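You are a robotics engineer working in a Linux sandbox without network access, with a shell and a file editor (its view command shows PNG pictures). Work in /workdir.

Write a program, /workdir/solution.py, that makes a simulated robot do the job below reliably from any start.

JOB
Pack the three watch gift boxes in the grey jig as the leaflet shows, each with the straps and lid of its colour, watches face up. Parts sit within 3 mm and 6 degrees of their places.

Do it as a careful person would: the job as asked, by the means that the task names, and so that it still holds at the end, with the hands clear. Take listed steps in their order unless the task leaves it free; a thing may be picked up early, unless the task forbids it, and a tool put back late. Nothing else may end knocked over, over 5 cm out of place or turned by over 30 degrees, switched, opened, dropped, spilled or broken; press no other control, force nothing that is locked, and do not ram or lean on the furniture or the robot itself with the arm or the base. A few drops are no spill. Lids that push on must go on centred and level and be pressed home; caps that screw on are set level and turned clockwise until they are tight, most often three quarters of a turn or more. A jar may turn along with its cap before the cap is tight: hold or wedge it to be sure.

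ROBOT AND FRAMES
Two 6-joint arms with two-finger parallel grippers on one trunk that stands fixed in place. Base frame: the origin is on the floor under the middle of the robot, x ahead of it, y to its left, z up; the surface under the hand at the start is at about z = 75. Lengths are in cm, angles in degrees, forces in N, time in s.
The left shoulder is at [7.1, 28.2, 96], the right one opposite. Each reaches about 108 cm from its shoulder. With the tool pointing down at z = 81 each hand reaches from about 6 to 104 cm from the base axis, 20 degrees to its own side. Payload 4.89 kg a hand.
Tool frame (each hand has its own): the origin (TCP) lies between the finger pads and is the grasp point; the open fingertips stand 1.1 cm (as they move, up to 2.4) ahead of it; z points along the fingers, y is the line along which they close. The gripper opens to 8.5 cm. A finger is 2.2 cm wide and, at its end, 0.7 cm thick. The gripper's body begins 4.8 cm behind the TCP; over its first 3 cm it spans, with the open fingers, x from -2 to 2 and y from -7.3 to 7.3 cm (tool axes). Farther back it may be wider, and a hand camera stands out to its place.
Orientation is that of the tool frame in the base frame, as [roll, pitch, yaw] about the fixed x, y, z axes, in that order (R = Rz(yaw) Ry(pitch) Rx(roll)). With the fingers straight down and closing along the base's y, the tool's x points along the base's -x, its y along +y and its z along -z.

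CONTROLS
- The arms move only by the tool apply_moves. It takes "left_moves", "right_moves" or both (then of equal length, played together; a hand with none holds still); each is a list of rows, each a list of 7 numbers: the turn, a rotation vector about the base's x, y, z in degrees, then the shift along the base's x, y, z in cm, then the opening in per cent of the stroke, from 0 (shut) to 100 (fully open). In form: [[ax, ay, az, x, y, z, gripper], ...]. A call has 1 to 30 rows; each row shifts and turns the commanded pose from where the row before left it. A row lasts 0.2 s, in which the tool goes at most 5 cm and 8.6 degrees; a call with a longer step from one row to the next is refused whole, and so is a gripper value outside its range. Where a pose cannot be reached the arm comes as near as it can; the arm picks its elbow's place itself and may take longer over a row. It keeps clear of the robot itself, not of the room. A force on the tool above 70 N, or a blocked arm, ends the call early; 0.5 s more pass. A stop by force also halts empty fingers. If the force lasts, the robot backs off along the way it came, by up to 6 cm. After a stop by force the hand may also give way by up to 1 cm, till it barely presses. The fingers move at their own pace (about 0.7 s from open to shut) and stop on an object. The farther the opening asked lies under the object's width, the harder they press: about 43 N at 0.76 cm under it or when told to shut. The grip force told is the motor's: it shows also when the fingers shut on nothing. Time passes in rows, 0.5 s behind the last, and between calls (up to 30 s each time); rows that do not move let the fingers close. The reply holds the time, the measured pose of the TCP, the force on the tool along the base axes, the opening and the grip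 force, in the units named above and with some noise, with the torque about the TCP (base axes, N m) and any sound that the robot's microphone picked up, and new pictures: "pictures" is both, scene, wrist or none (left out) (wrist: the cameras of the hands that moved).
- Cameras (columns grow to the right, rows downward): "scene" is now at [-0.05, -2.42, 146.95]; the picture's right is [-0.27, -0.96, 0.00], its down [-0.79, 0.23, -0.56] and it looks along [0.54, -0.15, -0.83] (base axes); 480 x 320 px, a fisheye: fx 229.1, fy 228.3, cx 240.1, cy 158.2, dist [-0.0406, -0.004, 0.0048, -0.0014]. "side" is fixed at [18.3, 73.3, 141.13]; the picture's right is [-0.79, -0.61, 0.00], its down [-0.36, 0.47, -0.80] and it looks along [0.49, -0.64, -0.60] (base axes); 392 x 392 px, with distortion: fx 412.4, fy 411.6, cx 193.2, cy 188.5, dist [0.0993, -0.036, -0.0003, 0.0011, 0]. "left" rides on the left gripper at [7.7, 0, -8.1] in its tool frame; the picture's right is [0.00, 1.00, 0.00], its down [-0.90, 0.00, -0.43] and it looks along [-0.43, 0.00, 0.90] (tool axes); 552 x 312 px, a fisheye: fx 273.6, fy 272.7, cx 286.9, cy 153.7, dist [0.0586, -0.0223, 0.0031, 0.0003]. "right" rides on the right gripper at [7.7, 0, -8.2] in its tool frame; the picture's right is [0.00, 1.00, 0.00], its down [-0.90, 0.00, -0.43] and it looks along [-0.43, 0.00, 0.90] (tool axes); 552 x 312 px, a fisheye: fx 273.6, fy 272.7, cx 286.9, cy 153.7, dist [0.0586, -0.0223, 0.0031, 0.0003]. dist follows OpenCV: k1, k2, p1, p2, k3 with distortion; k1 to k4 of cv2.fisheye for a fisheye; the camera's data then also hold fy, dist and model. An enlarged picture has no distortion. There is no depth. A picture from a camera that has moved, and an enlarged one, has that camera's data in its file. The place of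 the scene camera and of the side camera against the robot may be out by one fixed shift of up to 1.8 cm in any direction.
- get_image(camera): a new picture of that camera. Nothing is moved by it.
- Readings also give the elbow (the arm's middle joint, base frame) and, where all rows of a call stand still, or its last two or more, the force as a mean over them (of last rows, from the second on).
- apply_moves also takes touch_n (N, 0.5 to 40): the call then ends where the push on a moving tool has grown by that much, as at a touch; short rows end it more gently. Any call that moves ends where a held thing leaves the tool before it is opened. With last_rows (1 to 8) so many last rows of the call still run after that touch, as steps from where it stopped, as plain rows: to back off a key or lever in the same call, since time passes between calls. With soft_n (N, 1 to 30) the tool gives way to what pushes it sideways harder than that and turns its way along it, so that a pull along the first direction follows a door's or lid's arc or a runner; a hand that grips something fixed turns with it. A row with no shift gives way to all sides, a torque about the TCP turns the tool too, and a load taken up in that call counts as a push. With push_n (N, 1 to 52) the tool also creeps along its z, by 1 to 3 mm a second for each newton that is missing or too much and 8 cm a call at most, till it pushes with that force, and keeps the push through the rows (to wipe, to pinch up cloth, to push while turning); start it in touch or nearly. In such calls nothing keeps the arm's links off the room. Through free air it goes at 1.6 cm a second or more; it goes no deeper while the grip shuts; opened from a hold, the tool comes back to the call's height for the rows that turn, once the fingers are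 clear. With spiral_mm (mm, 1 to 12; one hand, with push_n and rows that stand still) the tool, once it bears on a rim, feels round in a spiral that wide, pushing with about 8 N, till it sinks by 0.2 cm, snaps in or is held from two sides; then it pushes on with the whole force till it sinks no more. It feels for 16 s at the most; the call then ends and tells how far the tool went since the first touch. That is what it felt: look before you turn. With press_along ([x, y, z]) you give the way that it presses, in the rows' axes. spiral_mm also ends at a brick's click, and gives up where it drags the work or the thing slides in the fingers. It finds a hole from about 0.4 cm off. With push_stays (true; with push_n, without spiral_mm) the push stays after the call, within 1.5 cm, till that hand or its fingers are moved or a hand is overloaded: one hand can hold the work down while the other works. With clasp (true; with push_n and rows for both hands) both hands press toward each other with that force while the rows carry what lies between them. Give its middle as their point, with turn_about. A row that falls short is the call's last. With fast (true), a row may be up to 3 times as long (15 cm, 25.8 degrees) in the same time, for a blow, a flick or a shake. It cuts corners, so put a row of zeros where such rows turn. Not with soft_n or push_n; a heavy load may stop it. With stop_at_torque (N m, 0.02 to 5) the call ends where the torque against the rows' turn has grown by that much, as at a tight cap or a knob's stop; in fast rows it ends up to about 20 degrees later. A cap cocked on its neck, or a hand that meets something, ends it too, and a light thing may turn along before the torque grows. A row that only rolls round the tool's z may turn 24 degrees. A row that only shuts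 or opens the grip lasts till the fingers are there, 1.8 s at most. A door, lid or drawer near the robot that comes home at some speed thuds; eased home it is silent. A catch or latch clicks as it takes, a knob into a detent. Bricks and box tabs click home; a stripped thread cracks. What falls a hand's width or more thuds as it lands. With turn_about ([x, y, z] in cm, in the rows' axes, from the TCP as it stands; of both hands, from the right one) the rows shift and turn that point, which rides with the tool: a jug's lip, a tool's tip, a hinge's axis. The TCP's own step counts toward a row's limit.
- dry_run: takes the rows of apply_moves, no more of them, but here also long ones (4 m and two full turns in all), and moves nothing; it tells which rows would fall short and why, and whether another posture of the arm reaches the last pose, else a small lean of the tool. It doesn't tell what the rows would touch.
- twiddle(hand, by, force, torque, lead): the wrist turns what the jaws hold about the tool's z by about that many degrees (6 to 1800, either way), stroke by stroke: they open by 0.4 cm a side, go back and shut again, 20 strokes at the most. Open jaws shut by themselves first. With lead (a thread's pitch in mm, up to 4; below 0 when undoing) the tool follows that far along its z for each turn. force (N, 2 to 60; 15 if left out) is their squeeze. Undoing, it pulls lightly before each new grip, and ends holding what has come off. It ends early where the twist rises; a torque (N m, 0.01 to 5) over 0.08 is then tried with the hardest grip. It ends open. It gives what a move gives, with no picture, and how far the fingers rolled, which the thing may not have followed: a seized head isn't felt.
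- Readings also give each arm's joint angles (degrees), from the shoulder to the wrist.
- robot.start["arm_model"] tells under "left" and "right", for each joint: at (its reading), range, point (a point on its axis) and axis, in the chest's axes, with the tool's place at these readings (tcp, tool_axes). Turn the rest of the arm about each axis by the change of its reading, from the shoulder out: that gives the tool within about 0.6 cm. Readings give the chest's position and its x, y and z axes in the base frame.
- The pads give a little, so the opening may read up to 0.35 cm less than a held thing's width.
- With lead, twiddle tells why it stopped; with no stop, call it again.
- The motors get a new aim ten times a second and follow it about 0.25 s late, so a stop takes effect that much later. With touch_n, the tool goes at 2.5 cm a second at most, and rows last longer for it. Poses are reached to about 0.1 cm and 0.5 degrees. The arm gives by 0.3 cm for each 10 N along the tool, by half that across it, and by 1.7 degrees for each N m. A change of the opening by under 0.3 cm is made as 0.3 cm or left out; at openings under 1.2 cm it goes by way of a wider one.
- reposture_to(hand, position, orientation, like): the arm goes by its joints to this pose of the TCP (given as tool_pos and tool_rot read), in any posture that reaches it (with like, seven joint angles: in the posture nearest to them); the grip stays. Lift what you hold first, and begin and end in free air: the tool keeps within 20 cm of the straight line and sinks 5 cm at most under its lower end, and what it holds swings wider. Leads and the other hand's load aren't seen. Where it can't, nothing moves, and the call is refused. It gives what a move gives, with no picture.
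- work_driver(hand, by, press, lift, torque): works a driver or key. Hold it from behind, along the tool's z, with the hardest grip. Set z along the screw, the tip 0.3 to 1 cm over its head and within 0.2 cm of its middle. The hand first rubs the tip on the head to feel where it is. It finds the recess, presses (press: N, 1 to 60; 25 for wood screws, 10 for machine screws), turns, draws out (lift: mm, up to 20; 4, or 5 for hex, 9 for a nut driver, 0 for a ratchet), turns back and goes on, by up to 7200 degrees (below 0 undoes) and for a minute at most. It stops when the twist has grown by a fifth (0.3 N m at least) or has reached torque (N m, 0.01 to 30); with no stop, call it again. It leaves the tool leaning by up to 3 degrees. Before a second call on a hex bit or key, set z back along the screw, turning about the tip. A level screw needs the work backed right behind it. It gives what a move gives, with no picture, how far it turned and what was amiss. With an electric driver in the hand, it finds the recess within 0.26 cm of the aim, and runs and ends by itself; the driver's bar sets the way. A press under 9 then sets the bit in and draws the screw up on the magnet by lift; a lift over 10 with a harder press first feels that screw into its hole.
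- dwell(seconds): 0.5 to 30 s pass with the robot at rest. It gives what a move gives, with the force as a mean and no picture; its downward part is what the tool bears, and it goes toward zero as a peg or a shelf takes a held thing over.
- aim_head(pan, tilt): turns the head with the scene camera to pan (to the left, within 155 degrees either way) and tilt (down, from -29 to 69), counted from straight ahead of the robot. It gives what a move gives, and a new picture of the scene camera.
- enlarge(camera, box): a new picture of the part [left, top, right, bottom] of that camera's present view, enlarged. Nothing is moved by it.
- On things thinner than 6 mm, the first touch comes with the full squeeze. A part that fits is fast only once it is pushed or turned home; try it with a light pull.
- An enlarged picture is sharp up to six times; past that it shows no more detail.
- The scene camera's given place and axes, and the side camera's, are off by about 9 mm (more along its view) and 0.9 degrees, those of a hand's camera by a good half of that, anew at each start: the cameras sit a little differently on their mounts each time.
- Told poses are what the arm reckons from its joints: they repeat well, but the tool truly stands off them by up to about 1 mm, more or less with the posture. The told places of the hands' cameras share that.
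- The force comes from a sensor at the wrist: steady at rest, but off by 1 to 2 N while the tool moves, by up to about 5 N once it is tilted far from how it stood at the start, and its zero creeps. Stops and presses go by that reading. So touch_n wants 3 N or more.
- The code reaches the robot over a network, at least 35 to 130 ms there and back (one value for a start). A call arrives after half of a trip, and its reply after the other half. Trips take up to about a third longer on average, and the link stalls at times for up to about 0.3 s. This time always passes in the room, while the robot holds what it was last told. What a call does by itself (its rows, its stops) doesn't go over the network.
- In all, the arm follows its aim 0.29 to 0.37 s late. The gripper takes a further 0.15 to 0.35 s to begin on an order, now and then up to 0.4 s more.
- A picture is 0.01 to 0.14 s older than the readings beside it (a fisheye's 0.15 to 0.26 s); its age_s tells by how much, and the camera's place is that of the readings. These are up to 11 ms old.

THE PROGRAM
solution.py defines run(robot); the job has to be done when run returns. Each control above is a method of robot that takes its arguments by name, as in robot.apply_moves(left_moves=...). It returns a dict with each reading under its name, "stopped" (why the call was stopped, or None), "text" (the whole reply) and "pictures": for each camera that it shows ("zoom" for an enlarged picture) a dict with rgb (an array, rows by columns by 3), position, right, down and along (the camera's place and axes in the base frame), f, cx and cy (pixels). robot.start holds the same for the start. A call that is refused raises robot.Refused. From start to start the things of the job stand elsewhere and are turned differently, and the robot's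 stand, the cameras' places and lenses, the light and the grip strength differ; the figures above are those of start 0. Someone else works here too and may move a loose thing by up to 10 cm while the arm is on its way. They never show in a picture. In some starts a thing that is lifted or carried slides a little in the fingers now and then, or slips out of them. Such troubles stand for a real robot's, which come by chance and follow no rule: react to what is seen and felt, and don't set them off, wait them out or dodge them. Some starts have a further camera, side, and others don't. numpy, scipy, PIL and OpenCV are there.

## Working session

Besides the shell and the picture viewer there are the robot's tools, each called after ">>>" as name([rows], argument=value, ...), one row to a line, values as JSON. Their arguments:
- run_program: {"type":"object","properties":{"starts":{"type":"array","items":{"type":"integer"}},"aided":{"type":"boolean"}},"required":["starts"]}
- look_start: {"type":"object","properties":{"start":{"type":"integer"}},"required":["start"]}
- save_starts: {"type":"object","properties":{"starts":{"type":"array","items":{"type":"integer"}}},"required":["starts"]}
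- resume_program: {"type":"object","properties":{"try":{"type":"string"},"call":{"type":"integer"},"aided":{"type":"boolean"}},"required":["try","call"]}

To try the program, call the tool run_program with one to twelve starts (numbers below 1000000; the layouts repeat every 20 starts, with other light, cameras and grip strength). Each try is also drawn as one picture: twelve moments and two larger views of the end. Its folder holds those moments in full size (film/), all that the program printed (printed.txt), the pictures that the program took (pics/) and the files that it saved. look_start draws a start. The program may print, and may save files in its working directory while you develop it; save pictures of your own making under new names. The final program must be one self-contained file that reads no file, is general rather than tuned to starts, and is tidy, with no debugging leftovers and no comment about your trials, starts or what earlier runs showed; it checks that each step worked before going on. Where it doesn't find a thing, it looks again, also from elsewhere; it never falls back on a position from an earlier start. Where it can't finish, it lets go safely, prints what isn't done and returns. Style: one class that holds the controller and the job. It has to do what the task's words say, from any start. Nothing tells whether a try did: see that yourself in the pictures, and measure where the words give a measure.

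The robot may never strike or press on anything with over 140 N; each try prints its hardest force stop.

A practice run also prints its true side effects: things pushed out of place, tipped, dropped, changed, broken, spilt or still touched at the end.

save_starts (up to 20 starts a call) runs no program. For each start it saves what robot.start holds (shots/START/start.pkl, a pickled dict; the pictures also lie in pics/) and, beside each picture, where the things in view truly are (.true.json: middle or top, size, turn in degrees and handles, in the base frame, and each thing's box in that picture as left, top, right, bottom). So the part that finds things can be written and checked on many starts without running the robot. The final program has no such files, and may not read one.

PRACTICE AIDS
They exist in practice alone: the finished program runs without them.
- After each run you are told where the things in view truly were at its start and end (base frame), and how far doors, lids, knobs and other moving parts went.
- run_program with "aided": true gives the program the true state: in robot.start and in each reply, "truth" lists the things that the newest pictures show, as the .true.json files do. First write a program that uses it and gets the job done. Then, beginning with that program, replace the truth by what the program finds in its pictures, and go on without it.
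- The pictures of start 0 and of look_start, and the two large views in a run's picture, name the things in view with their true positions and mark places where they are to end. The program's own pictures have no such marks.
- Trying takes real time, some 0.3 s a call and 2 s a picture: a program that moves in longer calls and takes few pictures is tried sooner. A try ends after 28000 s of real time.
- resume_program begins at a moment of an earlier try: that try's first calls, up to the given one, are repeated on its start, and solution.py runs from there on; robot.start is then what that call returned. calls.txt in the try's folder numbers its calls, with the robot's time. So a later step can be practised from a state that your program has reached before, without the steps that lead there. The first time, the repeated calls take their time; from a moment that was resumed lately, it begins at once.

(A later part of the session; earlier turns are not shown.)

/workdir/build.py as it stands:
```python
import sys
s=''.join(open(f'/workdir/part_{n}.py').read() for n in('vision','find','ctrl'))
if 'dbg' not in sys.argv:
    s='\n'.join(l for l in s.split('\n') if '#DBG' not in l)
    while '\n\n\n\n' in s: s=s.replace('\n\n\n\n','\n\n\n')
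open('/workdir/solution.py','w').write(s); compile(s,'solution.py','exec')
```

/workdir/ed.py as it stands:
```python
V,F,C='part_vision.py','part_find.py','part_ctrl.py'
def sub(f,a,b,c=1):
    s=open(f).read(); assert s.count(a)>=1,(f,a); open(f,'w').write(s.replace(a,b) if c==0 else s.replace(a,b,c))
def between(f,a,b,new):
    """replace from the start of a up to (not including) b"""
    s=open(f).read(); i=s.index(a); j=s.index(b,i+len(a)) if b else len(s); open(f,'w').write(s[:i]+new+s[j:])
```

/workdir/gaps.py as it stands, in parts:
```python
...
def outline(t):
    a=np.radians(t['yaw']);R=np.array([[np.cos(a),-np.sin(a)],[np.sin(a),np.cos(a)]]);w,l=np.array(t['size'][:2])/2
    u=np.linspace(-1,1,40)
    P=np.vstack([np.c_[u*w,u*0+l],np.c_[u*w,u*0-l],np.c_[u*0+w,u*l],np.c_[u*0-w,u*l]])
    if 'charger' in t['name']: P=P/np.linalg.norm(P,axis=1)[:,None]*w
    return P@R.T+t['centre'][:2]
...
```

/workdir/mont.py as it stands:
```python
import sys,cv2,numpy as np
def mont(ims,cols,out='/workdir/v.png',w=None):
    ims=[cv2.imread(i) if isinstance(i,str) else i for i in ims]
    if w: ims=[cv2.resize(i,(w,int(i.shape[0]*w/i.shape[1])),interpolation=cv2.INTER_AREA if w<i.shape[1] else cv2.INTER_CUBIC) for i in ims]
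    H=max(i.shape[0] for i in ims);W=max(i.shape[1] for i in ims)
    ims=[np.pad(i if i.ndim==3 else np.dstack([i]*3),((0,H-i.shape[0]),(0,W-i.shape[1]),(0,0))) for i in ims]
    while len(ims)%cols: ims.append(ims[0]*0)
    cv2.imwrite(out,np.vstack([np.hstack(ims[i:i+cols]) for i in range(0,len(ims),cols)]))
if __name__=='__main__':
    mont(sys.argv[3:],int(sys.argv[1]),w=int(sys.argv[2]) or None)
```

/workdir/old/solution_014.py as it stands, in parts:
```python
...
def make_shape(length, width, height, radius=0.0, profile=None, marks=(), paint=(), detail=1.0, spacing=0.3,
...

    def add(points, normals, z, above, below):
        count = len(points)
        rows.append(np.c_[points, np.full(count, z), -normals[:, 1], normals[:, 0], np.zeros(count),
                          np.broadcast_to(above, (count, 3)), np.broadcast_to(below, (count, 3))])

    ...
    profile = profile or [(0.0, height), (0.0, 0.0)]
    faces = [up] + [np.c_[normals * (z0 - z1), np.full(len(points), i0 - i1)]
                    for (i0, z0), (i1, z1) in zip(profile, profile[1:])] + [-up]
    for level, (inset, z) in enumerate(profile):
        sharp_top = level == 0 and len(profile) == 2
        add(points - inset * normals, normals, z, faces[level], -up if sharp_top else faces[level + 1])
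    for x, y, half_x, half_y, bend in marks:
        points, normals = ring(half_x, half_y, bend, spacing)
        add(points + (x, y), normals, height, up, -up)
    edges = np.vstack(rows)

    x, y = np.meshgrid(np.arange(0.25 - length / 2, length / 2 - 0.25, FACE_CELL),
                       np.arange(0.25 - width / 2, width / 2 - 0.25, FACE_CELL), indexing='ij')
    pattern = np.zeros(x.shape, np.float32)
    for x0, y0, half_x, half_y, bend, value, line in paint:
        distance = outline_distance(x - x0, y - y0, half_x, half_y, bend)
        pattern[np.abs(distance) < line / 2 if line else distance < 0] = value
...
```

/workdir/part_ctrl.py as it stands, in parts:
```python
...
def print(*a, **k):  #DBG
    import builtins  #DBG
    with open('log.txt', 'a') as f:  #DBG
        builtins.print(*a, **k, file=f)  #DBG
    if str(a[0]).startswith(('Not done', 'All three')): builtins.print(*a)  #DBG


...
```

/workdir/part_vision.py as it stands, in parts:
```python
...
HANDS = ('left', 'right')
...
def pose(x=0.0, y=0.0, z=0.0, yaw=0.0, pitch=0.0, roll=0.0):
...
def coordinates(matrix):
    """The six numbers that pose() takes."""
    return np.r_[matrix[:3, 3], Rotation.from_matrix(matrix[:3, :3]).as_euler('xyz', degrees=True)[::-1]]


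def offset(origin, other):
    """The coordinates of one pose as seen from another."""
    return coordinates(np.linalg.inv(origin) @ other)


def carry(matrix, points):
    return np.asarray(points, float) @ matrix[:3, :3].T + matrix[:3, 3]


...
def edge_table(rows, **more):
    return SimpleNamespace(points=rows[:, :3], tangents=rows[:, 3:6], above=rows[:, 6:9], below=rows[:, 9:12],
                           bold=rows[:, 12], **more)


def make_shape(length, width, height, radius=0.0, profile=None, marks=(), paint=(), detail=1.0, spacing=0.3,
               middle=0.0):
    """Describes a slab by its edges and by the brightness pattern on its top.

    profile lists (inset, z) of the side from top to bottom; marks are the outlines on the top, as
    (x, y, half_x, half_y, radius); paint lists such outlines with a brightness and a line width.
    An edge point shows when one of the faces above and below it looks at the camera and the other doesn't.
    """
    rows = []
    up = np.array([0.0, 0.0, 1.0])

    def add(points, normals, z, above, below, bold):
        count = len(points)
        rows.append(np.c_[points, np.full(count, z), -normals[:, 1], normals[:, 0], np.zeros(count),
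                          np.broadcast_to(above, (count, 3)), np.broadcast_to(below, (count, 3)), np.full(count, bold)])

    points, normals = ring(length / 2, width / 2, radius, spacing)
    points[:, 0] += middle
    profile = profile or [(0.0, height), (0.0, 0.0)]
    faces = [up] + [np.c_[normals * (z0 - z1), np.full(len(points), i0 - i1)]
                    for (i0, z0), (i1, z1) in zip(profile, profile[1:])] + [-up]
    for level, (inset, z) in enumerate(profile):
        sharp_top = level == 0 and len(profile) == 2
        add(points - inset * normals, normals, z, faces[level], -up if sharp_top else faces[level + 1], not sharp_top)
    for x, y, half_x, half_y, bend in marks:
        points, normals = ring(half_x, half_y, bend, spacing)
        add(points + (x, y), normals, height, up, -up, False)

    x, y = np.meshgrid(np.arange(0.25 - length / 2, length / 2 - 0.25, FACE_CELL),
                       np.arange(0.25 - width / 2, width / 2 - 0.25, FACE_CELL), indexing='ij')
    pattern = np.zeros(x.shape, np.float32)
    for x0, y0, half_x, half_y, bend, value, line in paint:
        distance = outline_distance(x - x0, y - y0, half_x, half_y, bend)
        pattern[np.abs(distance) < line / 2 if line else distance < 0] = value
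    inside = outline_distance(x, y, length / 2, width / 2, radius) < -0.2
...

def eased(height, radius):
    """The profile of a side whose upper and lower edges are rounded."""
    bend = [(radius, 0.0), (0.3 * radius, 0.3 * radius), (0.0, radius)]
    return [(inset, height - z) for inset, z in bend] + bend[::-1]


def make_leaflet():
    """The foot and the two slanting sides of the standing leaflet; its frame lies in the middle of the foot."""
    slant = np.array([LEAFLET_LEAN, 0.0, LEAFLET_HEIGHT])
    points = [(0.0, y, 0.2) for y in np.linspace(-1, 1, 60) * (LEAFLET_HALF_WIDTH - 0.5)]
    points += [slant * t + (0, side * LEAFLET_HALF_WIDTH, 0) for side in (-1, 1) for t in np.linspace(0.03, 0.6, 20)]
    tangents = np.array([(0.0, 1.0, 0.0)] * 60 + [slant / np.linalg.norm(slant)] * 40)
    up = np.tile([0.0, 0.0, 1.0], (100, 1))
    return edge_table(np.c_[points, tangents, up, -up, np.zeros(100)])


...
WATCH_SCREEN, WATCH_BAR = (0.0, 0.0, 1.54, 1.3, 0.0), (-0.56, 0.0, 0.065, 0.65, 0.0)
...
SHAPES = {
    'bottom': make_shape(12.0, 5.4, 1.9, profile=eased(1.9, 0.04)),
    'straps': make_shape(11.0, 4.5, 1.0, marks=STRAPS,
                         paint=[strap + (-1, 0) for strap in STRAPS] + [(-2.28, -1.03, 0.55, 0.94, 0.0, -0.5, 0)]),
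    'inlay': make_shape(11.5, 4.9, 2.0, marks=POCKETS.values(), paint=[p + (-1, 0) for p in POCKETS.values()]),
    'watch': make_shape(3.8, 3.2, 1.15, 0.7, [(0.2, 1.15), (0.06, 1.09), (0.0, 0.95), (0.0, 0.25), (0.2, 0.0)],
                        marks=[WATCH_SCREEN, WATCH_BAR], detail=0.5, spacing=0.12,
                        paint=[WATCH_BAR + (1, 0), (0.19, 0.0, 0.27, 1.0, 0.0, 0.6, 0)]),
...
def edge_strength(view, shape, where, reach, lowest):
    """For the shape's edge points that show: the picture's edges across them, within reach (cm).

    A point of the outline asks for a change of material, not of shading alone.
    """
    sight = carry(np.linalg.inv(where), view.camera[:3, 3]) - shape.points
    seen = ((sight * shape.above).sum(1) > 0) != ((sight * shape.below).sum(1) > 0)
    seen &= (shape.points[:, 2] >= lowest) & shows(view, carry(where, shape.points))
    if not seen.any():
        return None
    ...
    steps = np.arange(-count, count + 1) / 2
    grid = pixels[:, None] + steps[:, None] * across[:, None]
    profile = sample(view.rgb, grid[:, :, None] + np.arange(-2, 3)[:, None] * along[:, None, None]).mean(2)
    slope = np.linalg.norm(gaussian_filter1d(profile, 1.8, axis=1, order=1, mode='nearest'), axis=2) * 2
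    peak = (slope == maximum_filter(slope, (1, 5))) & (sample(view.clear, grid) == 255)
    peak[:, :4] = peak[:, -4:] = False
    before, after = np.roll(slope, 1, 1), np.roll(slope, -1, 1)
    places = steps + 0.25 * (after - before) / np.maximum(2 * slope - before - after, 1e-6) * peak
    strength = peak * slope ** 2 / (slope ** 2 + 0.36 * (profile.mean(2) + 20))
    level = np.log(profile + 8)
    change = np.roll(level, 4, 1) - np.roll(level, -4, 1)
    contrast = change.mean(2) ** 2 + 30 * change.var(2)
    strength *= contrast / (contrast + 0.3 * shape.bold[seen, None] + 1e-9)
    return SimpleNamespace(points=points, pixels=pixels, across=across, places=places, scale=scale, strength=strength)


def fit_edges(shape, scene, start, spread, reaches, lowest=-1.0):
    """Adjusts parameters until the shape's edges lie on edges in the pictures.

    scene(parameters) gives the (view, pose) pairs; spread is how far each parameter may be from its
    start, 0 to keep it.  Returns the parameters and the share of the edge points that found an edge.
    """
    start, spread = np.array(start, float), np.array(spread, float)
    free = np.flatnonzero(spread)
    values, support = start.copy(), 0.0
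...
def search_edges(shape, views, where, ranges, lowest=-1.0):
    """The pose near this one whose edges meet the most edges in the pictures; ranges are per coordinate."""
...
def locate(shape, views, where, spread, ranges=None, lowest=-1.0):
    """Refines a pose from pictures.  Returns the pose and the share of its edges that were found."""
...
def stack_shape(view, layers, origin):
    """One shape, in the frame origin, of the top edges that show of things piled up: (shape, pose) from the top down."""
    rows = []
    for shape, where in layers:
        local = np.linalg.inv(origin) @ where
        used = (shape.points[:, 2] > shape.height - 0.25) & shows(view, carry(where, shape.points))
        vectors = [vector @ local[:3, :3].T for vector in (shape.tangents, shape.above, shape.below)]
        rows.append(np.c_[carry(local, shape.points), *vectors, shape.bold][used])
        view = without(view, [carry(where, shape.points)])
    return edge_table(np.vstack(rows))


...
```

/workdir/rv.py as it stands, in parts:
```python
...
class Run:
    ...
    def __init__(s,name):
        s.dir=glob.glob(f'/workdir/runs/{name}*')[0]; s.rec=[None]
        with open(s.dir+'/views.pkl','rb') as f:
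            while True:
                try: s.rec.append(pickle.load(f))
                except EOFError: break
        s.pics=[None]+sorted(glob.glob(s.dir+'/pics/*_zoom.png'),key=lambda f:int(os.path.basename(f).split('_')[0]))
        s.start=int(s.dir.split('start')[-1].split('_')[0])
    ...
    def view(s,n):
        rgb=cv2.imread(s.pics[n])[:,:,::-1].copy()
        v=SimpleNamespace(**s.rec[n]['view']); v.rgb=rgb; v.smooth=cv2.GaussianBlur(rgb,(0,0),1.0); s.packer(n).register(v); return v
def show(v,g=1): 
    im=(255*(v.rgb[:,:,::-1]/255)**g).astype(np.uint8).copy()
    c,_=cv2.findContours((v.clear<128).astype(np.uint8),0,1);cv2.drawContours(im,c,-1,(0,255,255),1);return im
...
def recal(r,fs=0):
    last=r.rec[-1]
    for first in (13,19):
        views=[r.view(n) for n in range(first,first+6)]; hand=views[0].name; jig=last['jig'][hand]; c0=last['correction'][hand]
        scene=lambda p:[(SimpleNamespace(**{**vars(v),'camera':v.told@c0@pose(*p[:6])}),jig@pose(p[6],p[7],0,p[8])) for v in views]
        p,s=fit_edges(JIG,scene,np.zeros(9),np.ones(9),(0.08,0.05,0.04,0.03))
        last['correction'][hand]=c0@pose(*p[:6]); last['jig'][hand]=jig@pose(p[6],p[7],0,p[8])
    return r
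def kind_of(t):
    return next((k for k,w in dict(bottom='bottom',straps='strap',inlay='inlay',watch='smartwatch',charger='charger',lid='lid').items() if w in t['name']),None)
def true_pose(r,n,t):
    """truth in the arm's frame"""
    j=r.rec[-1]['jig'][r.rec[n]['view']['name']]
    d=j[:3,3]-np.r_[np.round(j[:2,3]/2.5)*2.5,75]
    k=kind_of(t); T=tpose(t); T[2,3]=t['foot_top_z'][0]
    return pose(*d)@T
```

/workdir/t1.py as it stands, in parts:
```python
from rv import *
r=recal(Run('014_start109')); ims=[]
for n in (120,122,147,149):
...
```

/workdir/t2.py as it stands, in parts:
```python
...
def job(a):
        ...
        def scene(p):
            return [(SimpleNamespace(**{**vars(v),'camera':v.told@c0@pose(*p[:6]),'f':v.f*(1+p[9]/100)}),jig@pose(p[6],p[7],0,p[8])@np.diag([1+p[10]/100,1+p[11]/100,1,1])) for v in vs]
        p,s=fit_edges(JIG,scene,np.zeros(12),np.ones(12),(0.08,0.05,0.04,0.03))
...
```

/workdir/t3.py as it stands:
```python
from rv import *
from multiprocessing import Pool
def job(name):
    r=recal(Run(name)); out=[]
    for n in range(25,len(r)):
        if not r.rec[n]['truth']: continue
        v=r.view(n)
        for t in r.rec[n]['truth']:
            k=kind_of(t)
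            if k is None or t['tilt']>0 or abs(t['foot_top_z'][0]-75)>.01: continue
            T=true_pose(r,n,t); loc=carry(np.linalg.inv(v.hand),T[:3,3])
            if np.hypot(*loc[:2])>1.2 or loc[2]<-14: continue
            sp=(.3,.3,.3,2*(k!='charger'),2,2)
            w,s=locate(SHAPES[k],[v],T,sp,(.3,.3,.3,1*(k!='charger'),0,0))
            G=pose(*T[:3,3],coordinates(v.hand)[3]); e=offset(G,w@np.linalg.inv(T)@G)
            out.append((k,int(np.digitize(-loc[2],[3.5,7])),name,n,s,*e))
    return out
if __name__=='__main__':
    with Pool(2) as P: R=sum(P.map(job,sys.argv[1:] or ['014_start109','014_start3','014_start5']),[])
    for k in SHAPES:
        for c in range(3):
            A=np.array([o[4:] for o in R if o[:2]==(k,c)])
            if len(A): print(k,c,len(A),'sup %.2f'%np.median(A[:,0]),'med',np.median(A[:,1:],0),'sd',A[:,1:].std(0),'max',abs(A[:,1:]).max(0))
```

View /workdir/v.png

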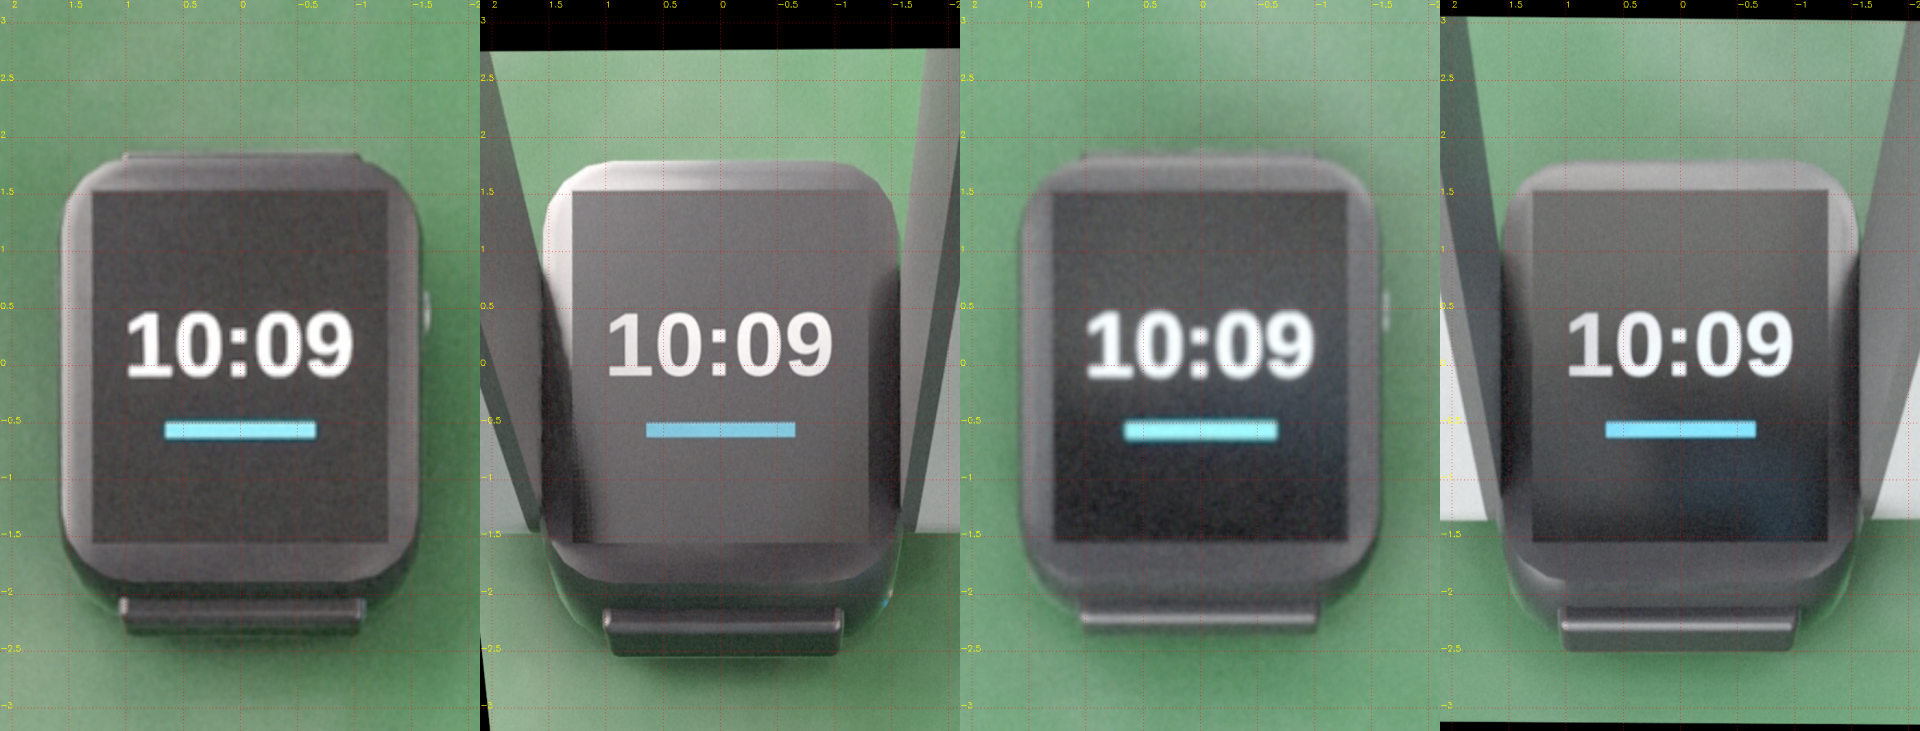

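```bash
cd /workdir && cat > t4.py <<'E'
from rv import *
r=recal(Run('014_start109')); D=[]
for n in range(118,178):
    v=r.view(n)
    for t in r.rec[n]['truth']:
        if kind_of(t)!='watch' or t['tilt']>0 or abs(t['foot_top_z'][0]-75)>.01: continue
        T=true_pose(r,n,t); loc=carry(np.linalg.inv(v.hand),T[:3,3])
        if np.hypot(*loc[:2])<1.2 and loc[2]>-14: D.append((v,T,int(np.digitize(-loc[2],[3.5,7]))))
def cut(s,keep):
    return SimpleNamespace(**{**vars(s),**{k:getattr(s,k)[keep] for k in ('points','tangents','above','below','bold')}})
def ev(name,s):
    R=[]
    for v,T,c in D:
        w,su=locate(s,[v],T,(.3,.3,.3,2,2,2),(.2,.2,.2,0,0,0)); G=pose(*T[:3,3],coordinates(v.hand)[3]); e=offset(G,w@np.linalg.inv(T)@G)
        w2,s2=locate(s,[v],T,(.3,.3,0,2,0,0),(.2,.2,0,0,0,0))
        R.append((c,su,s2,*e))
    R=np.array(R); print(name)
    for c in range(3): A=R[R[:,0]==c]; print('  ',c,np.median(A[:,1:],0),A[:,3:].std(0))
def mk(prof,l=3.8,w=3.2,rad=.7,sc=(1.54,1.3)): return make_shape(l,w,1.15,rad,prof,marks=[(0,0,*sc,0),WATCH_BAR],spacing=.12)
s=SHAPES['watch']; ev('marks',cut(s,s.bold==0))
nolug=lambda s:cut(s,(s.bold==0)|(abs(s.points[:,1])>1.15))
ev('nolug',nolug(s))
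for rr in (.25,.35,.45):
    a=np.radians([0,22.5,45,67.5,90]); top=[(rr*(1-np.sin(x)),1.15-rr*(1-np.cos(x))) for x in a]; top[-1]=(0,top[-1][1])
    ev('r%g'%rr,nolug(mk(top+[(i,1.15-z) for i,z in top[::-1]])))
E
python3 t4.py
```

```text
marks
   0 [ 0.83  0.82 -0.03 -0.01 -0.02 -0.13 -0.36 -0.1 ] [0.03 0.03 0.03 0.26 0.32 0.12]
   1 [ 0.77  0.77  0.   -0.01 -0.02 -0.03 -0.48  0.08] [0.04 0.07 0.03 0.35 0.41 0.28]
   2 [ 0.76  0.74  0.01 -0.03 -0.09 -0.06 -0.66  0.07] [0.03 0.05 0.03 0.34 0.07 0.19]
nolug
   0 [ 0.74  0.74 -0.03 -0.02 -0.02 -0.1  -0.39 -0.12] [0.03 0.03 0.03 0.27 0.31 0.13]
   1 [ 0.67  0.63  0.06 -0.04 -0.12 -0.3  -0.99  0.04] [0.03 0.05 0.03 0.27 0.45 0.3 ]
   2 [ 0.65  0.6   0.08 -0.04 -0.19 -0.08 -1.48 -0.  ] [0.04 0.05 0.05 0.3  0.16 0.28]
r0.25
   0 [ 0.73  0.72 -0.03 -0.02 -0.01 -0.11 -0.52 -0.2 ] [0.03 0.03 0.03 0.3  0.34 0.18]
   1 [ 0.66  0.63  0.05 -0.04 -0.09 -0.24 -0.92  0.07] [0.03 0.05 0.03 0.27 0.48 0.44]
   2 [ 0.66  0.6   0.07 -0.04 -0.19 -0.06 -1.44  0.24] [0.03 0.05 0.04 0.32 0.13 0.33]
r0.35
   0 [ 0.72  0.7  -0.04 -0.02 -0.   -0.25 -0.32 -0.31] [0.03 0.02 0.03 0.31 0.37 0.15]
   1 [ 0.66  0.64  0.   -0.04 -0.03 -0.16 -0.44  0.05] [0.03 0.06 0.02 0.29 0.51 0.57]
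   2 [ 0.65  0.61  0.04 -0.04 -0.13 -0.06 -0.93  0.33] [0.03 0.05 0.04 0.3  0.09 0.42]
r0.45
   0 [ 0.72  0.71 -0.05 -0.01 -0.01 -0.21 -0.32 -0.19] [0.04 0.03 0.04 0.29 0.39 0.23]
   1 [ 0.65  0.62 -0.04 -0.04  0.04 -0.09 -0.15  0.12] [0.03 0.06 0.02 0.3  0.47 0.55]
   2 [ 0.65  0.63  0.   -0.04 -0.08 -0.08 -0.48  0.16] [0.03 0.06 0.04 0.3  0.06 0.47]
```

```bash
cd /workdir && cat > e1.py <<'E'
from ed import *
between(V,"def eased(","def make_leaflet",'''def eased(height, radius, facets=2):
    """The profile of a side whose upper and lower edges are rounded."""
    bend = [(radius * (1 - np.sin(angle)), radius * (1 - np.cos(angle))) for angle in np.linspace(0, np.pi / 2, facets + 1)]
    return [(inset, height - z) for inset, z in bend] + bend[::-1]


''')
sub(V,"0.7, [(0.2, 1.15), (0.06, 1.09), (0.0, 0.95), (0.0, 0.25), (0.2, 0.0)],\n                        marks=[WATCH_SCREEN, WATCH_BAR], detail=0.5, spacing=0.12,",
"0.7, eased(1.15, 0.42, 4), marks=[WATCH_SCREEN, WATCH_BAR], detail=0.5,\n                        spacing=0.12, lugs=1.15,")
sub(V,"               middle=0.0):","               middle=0.0, lugs=0.0):")
sub(V,"    points[:, 0] += middle\n","    points, normals = (values[np.abs(points[:, 1]) >= lugs] for values in (points + (middle, 0), normals))\n")
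sub(V,"paint lists such outlines with a brightness and a line width.\n","paint lists such outlines with a brightness and a line width.\n    lugs is the half width of the stretch at each end where something else makes the outline.\n")
sub('rv.py',"last['correction'][hand]=c0@pose(*p[:6])","r.fs[hand]=1+p[9]/100; last['correction'][hand]=c0@pose(*p[:6])")
sub('rv.py',"'camera':v.told@c0@pose(*p[:6])}","'camera':v.told@c0@pose(*p[:6]),'f':v.f*(1+p[9]/100)}")
sub('rv.py',"np.zeros(9),np.ones(9)","np.zeros(10),np.r_[np.ones(9),fs]")
sub('rv.py',"s.rec=[None]","s.rec=[None]; s.fs={h:1 for h in HANDS}")
sub('rv.py',"v.rgb=rgb;","v.rgb=rgb; v.f=v.f*s.fs[v.name];")
sub('t3.py',"recal(Run(name))","recal(Run(name),float(os.environ.get('FS',0))); print(r.fs)")
sub('t3.py',"    for k in SHAPES:","    for o in R:\n        if abs(np.array(o[5:8])).max()>.2: print(o[:4],np.array(o[4:]))\n    for k in SHAPES:")
E
python3 e1.py && python3 build.py dbg && FS=0.5 python3 t3.py
```

```text
{'left': np.float64(1.0021935289917037), 'right': np.float64(1.000883609057354)}
{'left': np.float64(1.0036503566968138), 'right': np.float64(1.0024288674753443)}
{'left': np.float64(1.002355220381478), 'right': np.float64(1.0045285454404858)}
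('bottom', 1, '014_start109', 26) [ 0.57  0.07 -0.01 -0.28 -0.23 -0.24 -2.56]
('bottom', 0, '014_start109', 27) [ 0.53  0.02  0.06 -0.29 -0.29 -0.    0.68]
('bottom', 1, '014_start109', 69) [ 0.73  0.4   0.04 -0.33  0.02  0.89  0.14]
('bottom', 1, '014_start5', 26) [ 0.65  0.33  0.12 -0.33 -0.17  0.48  0.02]
bottom 0 6 sup 0.68 med [-0.01 -0.02 -0.06  0.06 -0.03  0.05] sd [0.03 0.05 0.09 0.27 0.2  0.25] max [0.06 0.09 0.29 0.55 0.36 0.68]
bottom 1 7 sup 0.73 med [-0.01 -0.01  0.01 -0.1   0.06  0.02] sd [0.17 0.06 0.17 0.19 0.35 0.91] max [0.4  0.12 0.33 0.37 0.89 2.56]
bottom 2 7 sup 0.88 med [-0.03 -0.03 -0.02 -0.09  0.1   0.14] sd [0.04 0.02 0.05 0.2  0.34 0.08] max [0.08 0.05 0.08 0.38 0.96 0.23]
straps 0 3 sup 0.90 med [ 0.05  0.   -0.09  0.03 -0.41  0.19] sd [0.04 0.04 0.01 0.26 0.07 0.07] max [0.06 0.07 0.1  0.52 0.45 0.24]
straps 1 3 sup 0.91 med [-0.   -0.03 -0.03 -0.1  -0.05  0.06] sd [0.06 0.03 0.   0.3  0.1  0.05] max [0.1  0.04 0.03 0.38 0.14 0.16]
straps 2 3 sup 0.93 med [ 0.02 -0.02 -0.04 -0.05  0.09  0.1 ] sd [0.06 0.03 0.01 0.3  0.14 0.09] max [0.1  0.04 0.05 0.38 0.27 0.2 ]
inlay 0 3 sup 0.84 med [-0.02  0.01 -0.04  0.16 -0.1   0.07] sd [0.03 0.03 0.01 0.25 0.06 0.13] max [0.05 0.04 0.05 0.33 0.17 0.17]
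inlay 1 3 sup 0.89 med [-0.01 -0.01  0.01  0.02  0.25 -0.06] sd [0.02 0.01 0.02 0.27 0.03 0.07] max [0.05 0.03 0.04 0.37 0.3  0.19]
inlay 2 3 sup 0.87 med [-0.01 -0.    0.02 -0.    0.36 -0.09] sd [0.02 0.01 0.01 0.28 0.08 0.04] max [0.06 0.01 0.04 0.37 0.44 0.12]
watch 0 15 sup 0.78 med [-0.04 -0.01  0.02  0.07 -0.88 -0.16] sd [0.04 0.03 0.03 0.33 0.38 0.19] max [0.1  0.08 0.07 0.76 1.02 0.72]
watch 1 15 sup 0.63 med [-0.02 -0.03  0.04 -0.01 -0.98 -0.38] sd [0.04 0.05 0.02 0.28 0.46 0.47] max [0.09 0.09 0.06 0.71 1.08 0.85]
watch 2 16 sup 0.65 med [ 0.02 -0.04 -0.09  0.08 -0.57 -0.19] sd [0.03 0.05 0.03 0.3  0.06 0.41] max [0.08 0.09 0.12 0.5  0.72 0.82]
```

```bash
cd /workdir && cat > t1.py <<'E'
from rv import *
import matplotlib
E
python3 t1.py 2>&1 | tail -1; cat > t1.py <<'E'
from rv import *
r=recal(Run('014_start109'),.5); ims=[]
for n in (26,27,69):
    v=r.view(n)
    t=min((t for t in r.rec[n]['truth'] if kind_of(t)=='bottom'),key=lambda t:np.linalg.norm(t['centre'][:2]-v.hand[:2,3]))
    T=true_pose(r,n,t); s=SHAPES['bottom']
    for rg in (None,(.15,.15,0,.5,0,0),(.3,.3,.3,1,0,0)):
        w,su=locate(s,[v],T,(.3,.3,.3,2,2,2),rg); print(n,offset(T,w),round(su,2), offset(T,search_edges(s,[v],T,np.array(rg))) if rg else '')
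    c=edge_strength(v,s,T,.3,-1)
    im=cv2.resize(show(v,.7),None,fx=1,fy=1); 
    for p,a,pl,st in zip(c.pixels,c.across,c.places,c.strength):
        for k in np.flatnonzero(st>.1):
            u=p+a*pl[k]; cv2.circle(im,(int(u[0]*8),int(u[1]*8)),8,(0,int(255*(st[k]>.5)),int(255*(st[k]<.75))),-1,cv2.LINE_AA,3)
    ims.append(im)
mont(ims,3,w=640)
E
python3 t1.py
```

```text
ModuleNotFoundError: No module named 'matplotlib'
26 [ 0.02 -0.06  0.   -0.26  0.07  0.06] 0.6 
26 [ 0.02 -0.06  0.   -0.26  0.07  0.05] 0.6 [ 0.02 -0.06  0.   -0.17  0.    0.  ]
26 [ 0.07 -0.01 -0.28 -0.23 -0.24 -2.56] 0.57 [ 0.08  0.04 -0.3  -0.33  0.    0.  ]
27 [-0.02 -0.05 -0.   -0.35 -0.19  0.22] 0.58 
27 [-0.02 -0.05 -0.   -0.35 -0.19  0.23] 0.57 [-0.02 -0.06  0.   -0.33  0.    0.  ]
27 [ 0.02  0.06 -0.29 -0.29 -0.    0.68] 0.53 [-0.    0.04 -0.26 -0.33  0.    0.  ]
69 [-0.03 -0.06  0.02 -0.   -0.01 -0.02] 0.85 
69 [-0.03 -0.06  0.02 -0.   -0.01 -0.02] 0.85 [-0.02 -0.06  0.    0.    0.    0.  ]
69 [ 0.4   0.04 -0.33  0.02  0.89  0.14] 0.73 [ 0.26  0.04 -0.3   0.    0.    0.  ]
```

View /workdir/v.png

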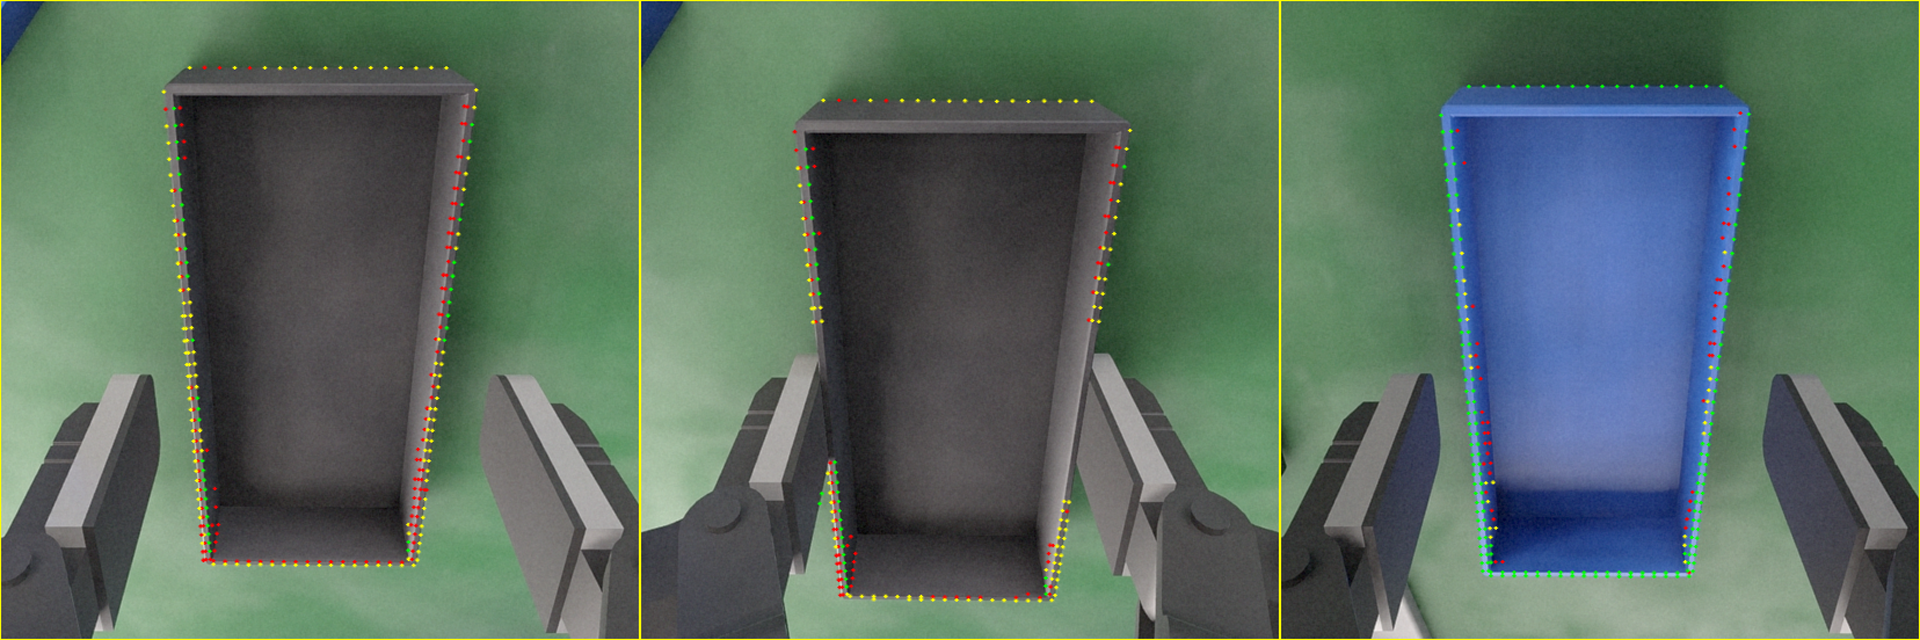

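```bash
cd /workdir && cat > t4.py <<'E'
from rv import *
from multiprocessing import Pool
def data(name,kind):
    r=recal(Run(name),.5); D=[]
    for n in range(25,len(r)):
        v=r.view(n)
        if kind=='bottom' and any('straps' in x.packed for x in r.rec[n]['nests']): break
        for t in r.rec[n]['truth'] or []:
            if kind_of(t)!=kind or t['tilt']>0: continue
            T=true_pose(r,n,t); loc=carry(np.linalg.inv(v.hand),T[:3,3])
            if abs(loc[1])<1.2 and abs(loc[0])<4 and loc[2]>-14: D.append((v,T,0 if T[2,3]<75.3 else 1 if T[2,3]<76.5 else 2,n))
    return D
def variants():
    for gate in (1,0):
        for nm,m in (('sil',[]),('in',[(0,0,5.85,2.55,0)]),('in2',[(0,0,5.87,2.57,0)])):
            s=make_shape(12.,5.4,1.9,profile=eased(1.9,.04),marks=m); s.bold=s.bold*gate
            yield nm+str(gate),s
def job(name):
    D=data(name,'bottom'); out=[]
    for nm,s in variants():
        rng=np.random.default_rng(0)
        for v,T,c,n in D:
            for k in range(2):
                T0=T@pose(*rng.uniform(-.3,.3,3))
                w,su=locate(s,[v],T0,(.3,.3,.3,2,2,2),(.5,.5,.5,1,0,0)); G=pose(*T[:3,3],coordinates(v.hand)[3]); e=offset(G,w@np.linalg.inv(T)@G)
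                out.append((nm,c,su,*e))
    return out
if __name__=='__main__':
    with Pool(2) as P: R=sum(P.map(job,['014_start109','014_start3','014_start5']),[])
    for nm,_ in variants():
        for c in range(3):
            A=np.array([o[2:] for o in R if o[:2]==(nm,c)]); bad=(abs(A[:,1:4]).max(1)>.2)|(abs(A[:,5:]).max(1)>1.2)
            print(nm,c,len(A),'bad',bad.sum(),np.median(A[~bad],0),A[~bad,1:].std(0))
E
time python3 t4.py
```

```text
sil1 0 40 bad 15 [ 0.86 -0.03 -0.03  0.   -0.1   0.07  0.05] [0.03 0.03 0.05 0.21 0.32 0.09]
sil1 1 194 bad 159 [ 0.67 -0.   -0.    0.   -0.02 -0.04  0.05] [0.03 0.03 0.03 0.24 0.14 0.16]
sil1 2 36 bad 11 [ 0.69 -0.02  0.01 -0.02 -0.13  0.04 -0.05] [0.03 0.04 0.03 0.3  0.29 0.32]
in1 0 40 bad 0 [ 0.69  0.   -0.03 -0.01 -0.01  0.13 -0.06] [0.03 0.03 0.04 0.23 0.27 0.24]
in1 1 194 bad 5 [ 0.66 -0.04  0.03  0.01 -0.04  0.02 -0.07] [0.05 0.03 0.03 0.14 0.21 0.08]
in1 2 36 bad 6 [ 0.66  0.01 -0.01 -0.02 -0.15  0.03 -0.24] [0.05 0.05 0.07 0.25 0.29 0.35]
in21 0 40 bad 0 [ 0.62  0.04 -0.02 -0.06 -0.04  0.02 -0.06] [0.05 0.03 0.05 0.24 0.24 0.23]
in21 1 194 bad 10 [ 0.56 -0.03  0.03 -0.05 -0.02  0.08 -0.06] [0.05 0.03 0.04 0.14 0.22 0.25]
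in21 2 36 bad 3 [ 0.59  0.04 -0.   -0.05 -0.1   0.06 -0.49] [0.06 0.05 0.06 0.27 0.25 0.37]
sil0 0 40 bad 20 [ 0.96 -0.02 -0.03 -0.02 -0.09  0.14  0.06] [0.03 0.02 0.06 0.21 0.33 0.11]
sil0 1 194 bad 160 [ 0.9  -0.01 -0.    0.01 -0.02  0.03  0.02] [0.03 0.02 0.03 0.18 0.24 0.06]
sil0 2 36 bad 18 [ 0.87 -0.02  0.01 -0.02 -0.17  0.02 -0.04] [0.03 0.04 0.03 0.18 0.3  0.43]
in0 0 40 bad 2 [ 0.75  0.   -0.03 -0.01 -0.03  0.18 -0.02] [0.03 0.03 0.04 0.24 0.24 0.28]
in0 1 194 bad 3 [ 0.82 -0.05  0.03  0.01 -0.04  0.05 -0.06] [0.04 0.03 0.03 0.14 0.21 0.08]
in0 2 36 bad 9 [ 0.75  0.   -0.02 -0.01 -0.14 -0.05 -0.22] [0.05 0.04 0.06 0.26 0.25 0.31]
in20 0 40 bad 1 [ 0.67  0.03 -0.02 -0.06 -0.05  0.05 -0.04] [0.05 0.03 0.05 0.24 0.24 0.17]
in20 1 194 bad 6 [ 0.7  -0.04  0.03 -0.02 -0.01  0.23 -0.07] [0.05 0.03 0.04 0.14 0.2  0.32]
in20 2 36 bad 8 [ 0.65  0.02 -0.01 -0.03 -0.15  0.08 -0.3 ] [0.06 0.04 0.07 0.25 0.26 0.32]
real	1m26.047s
user	2m40.431s
sys	0m9.921s
```

```bash
cd /workdir && cat > e1.py <<'E'
from ed import *
between(V,"    strength = peak * slope ** 2","def fit_edges",'''    return SimpleNamespace(points=points, pixels=pixels, across=across, places=places, scale=scale,
                           strength=peak * slope ** 2 / (slope ** 2 + 0.36 * (profile.mean(2) + 20)))


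''')
between(V,'''    """For the shape's edge points that show''',"    sight = ",'''    """For the shape's edge points that show: the picture's edges across them, within reach (cm)."""
''')
sub(V,"above, below, bold):","above, below):")
sub(V,", np.full(count, bold)])","])")
sub(V,", not sharp_top)",")")
sub(V,"up, -up, False)","up, -up)")
between(V,"    return SimpleNamespace(points=rows[:, :3]","\n\ndef make_shape","    return SimpleNamespace(points=rows[:, :3], tangents=rows[:, 3:6], above=rows[:, 6:9], below=rows[:, 9:], **more)\n")
sub(V,", np.zeros(100)])","])")
sub(V,", shape.bold][used]","][used]")
sub(V,"profile=eased(1.9, 0.04))","profile=eased(1.9, 0.04), marks=[(0.0, 0.0, 5.85, 2.55, 0.0)])")
E
python3 e1.py; python3 build.py dbg; cat > t5.py <<'E'
from t4 import *
def job(name):
    s=SHAPES['bottom']; rng=np.random.default_rng(0)
    for v,T,c,n in data(name,'bottom'):
        if c==1 and n%3: continue
        w0,s0=locate(s,[v],T,(.3,.3,.3,2,2,2)); G=pose(*T[:3,3],coordinates(v.hand)[3]); e0=offset(G,w0@np.linalg.inv(T)@G)
        for k in range(2):
            T0=T@pose(*rng.uniform(-.3,.3,3))
            w,su=locate(s,[v],T0,(.3,.3,.3,2,2,2),(.5,.5,.5,1,0,0));  e=offset(G,w@np.linalg.inv(T)@G)
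            if abs(e[:3]).max()>.2 or abs(e[4:]).max()>1.2: print(name,n,c,'true',e0,round(s0,2),'found',e,round(su,2))
with Pool(2) as P: P.map(job,['014_start109','014_start3','014_start5'])
E
python3 t5.py
```

```text
(no output)
```

```bash
cd /workdir && python3 -u t5.py
```

```text
014_start3 28 2 true [-0.   -0.01  0.02  0.1   0.14 -1.05] 0.68 found [-0.01 -0.04 -0.01 -0.05  0.6  -2.05] 0.63
014_start3 32 0 true [ 0.06 -0.02 -0.04  0.01 -0.19 -0.13] 0.72 found [ 0.02 -0.06 -0.03 -0.    0.24 -1.65] 0.68
014_start3 33 2 true [ 0.01  0.02  0.01  0.53 -0.32  0.58] 0.55 found [-0.06 -0.01  0.21 -0.39  0.32 -0.07] 0.63
014_start3 33 2 true [ 0.01  0.02  0.01  0.53 -0.32  0.58] 0.55 found [-0.07 -0.03  0.2  -0.44  0.5  -1.07] 0.61
014_start109 46 2 true [ 0.01 -0.01  0.    0.11 -0.17  0.1 ] 0.72 found [-0.05 -0.01  0.15 -0.18  0.71 -1.38] 0.73
014_start109 63 0 true [ 0.   -0.05  0.04 -0.2   0.39 -0.04] 0.78 found [ 0.05  0.01 -0.4  -0.15  0.66 -1.03] 0.69
014_start3 43 2 true [-0.02 -0.03 -0.08  0.12  0.65 -0.9 ] 0.71 found [-0.07 -0.02  0.04 -0.19  1.6  -1.68] 0.7
014_start109 66 2 true [ 0.04 -0.05 -0.01  0.09  0.49 -0.07] 0.68 found [ 0.47  0.03 -0.25  0.06 -0.04 -0.17] 0.59
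014_start3 48 2 true [-0.05 -0.05  0.11  0.13  1.12 -1.81] 0.62 found [-0.05 -0.05  0.11  0.13  1.12 -1.82] 0.63
014_start3 53 2 true [-0.01 -0.02  0.01 -0.14  0.39 -1.68] 0.65 found [-0.01 -0.02  0.01 -0.14  0.38 -1.69] 0.65
014_start3 53 2 true [-0.01 -0.02  0.01 -0.14  0.39 -1.68] 0.65 found [-0.05 -0.    0.12 -0.42  1.28 -1.98] 0.65
014_start109 71 0 true [-0.01 -0.04  0.04  0.03  0.2  -0.09] 0.84 found [ 0.36  0.04 -0.27 -0.   -0.03 -0.03] 0.72
014_start109 72 0 true [ 0.03  0.04 -0.03  0.08 -0.14 -0.09] 0.77 found [ 0.44  0.13 -0.28  0.03 -0.1  -0.1 ] 0.68
014_start3 84 1 true [ 0.02 -0.01 -0.02 -0.04  0.38 -0.05] 0.74 found [ 0.15 -0.01 -0.1  -0.13  1.41 -0.04] 0.66
014_start109 93 1 true [-0.01  0.06 -0.02 -0.49  0.74  2.36] 0.51 found [ 0.1  -0.1  -0.45 -0.51  0.72 -0.46] 0.48
014_start3 91 2 true [-0.01 -0.03  0.16  0.03  0.15 -0.56] 0.68 found [-0.57 -0.18 -0.45  0.07 -0.2  -0.25] 0.42
014_start3 96 2 true [-0.07 -0.07  0.08 -0.45  1.17 -1.84] 0.67 found [-0.02 -0.08 -0.03 -0.16  0.23 -1.41] 0.65
014_start3 96 2 true [-0.07 -0.07  0.08 -0.45  1.17 -1.84] 0.67 found [-0.02 -0.08 -0.03 -0.16  0.23 -1.41] 0.65
014_start5 25 0 true [ 0.01  0.01 -0.06 -0.1   0.15 -0.2 ] 0.64 found [-0.05  0.06 -0.07 -0.12  0.    2.  ] 0.63
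```

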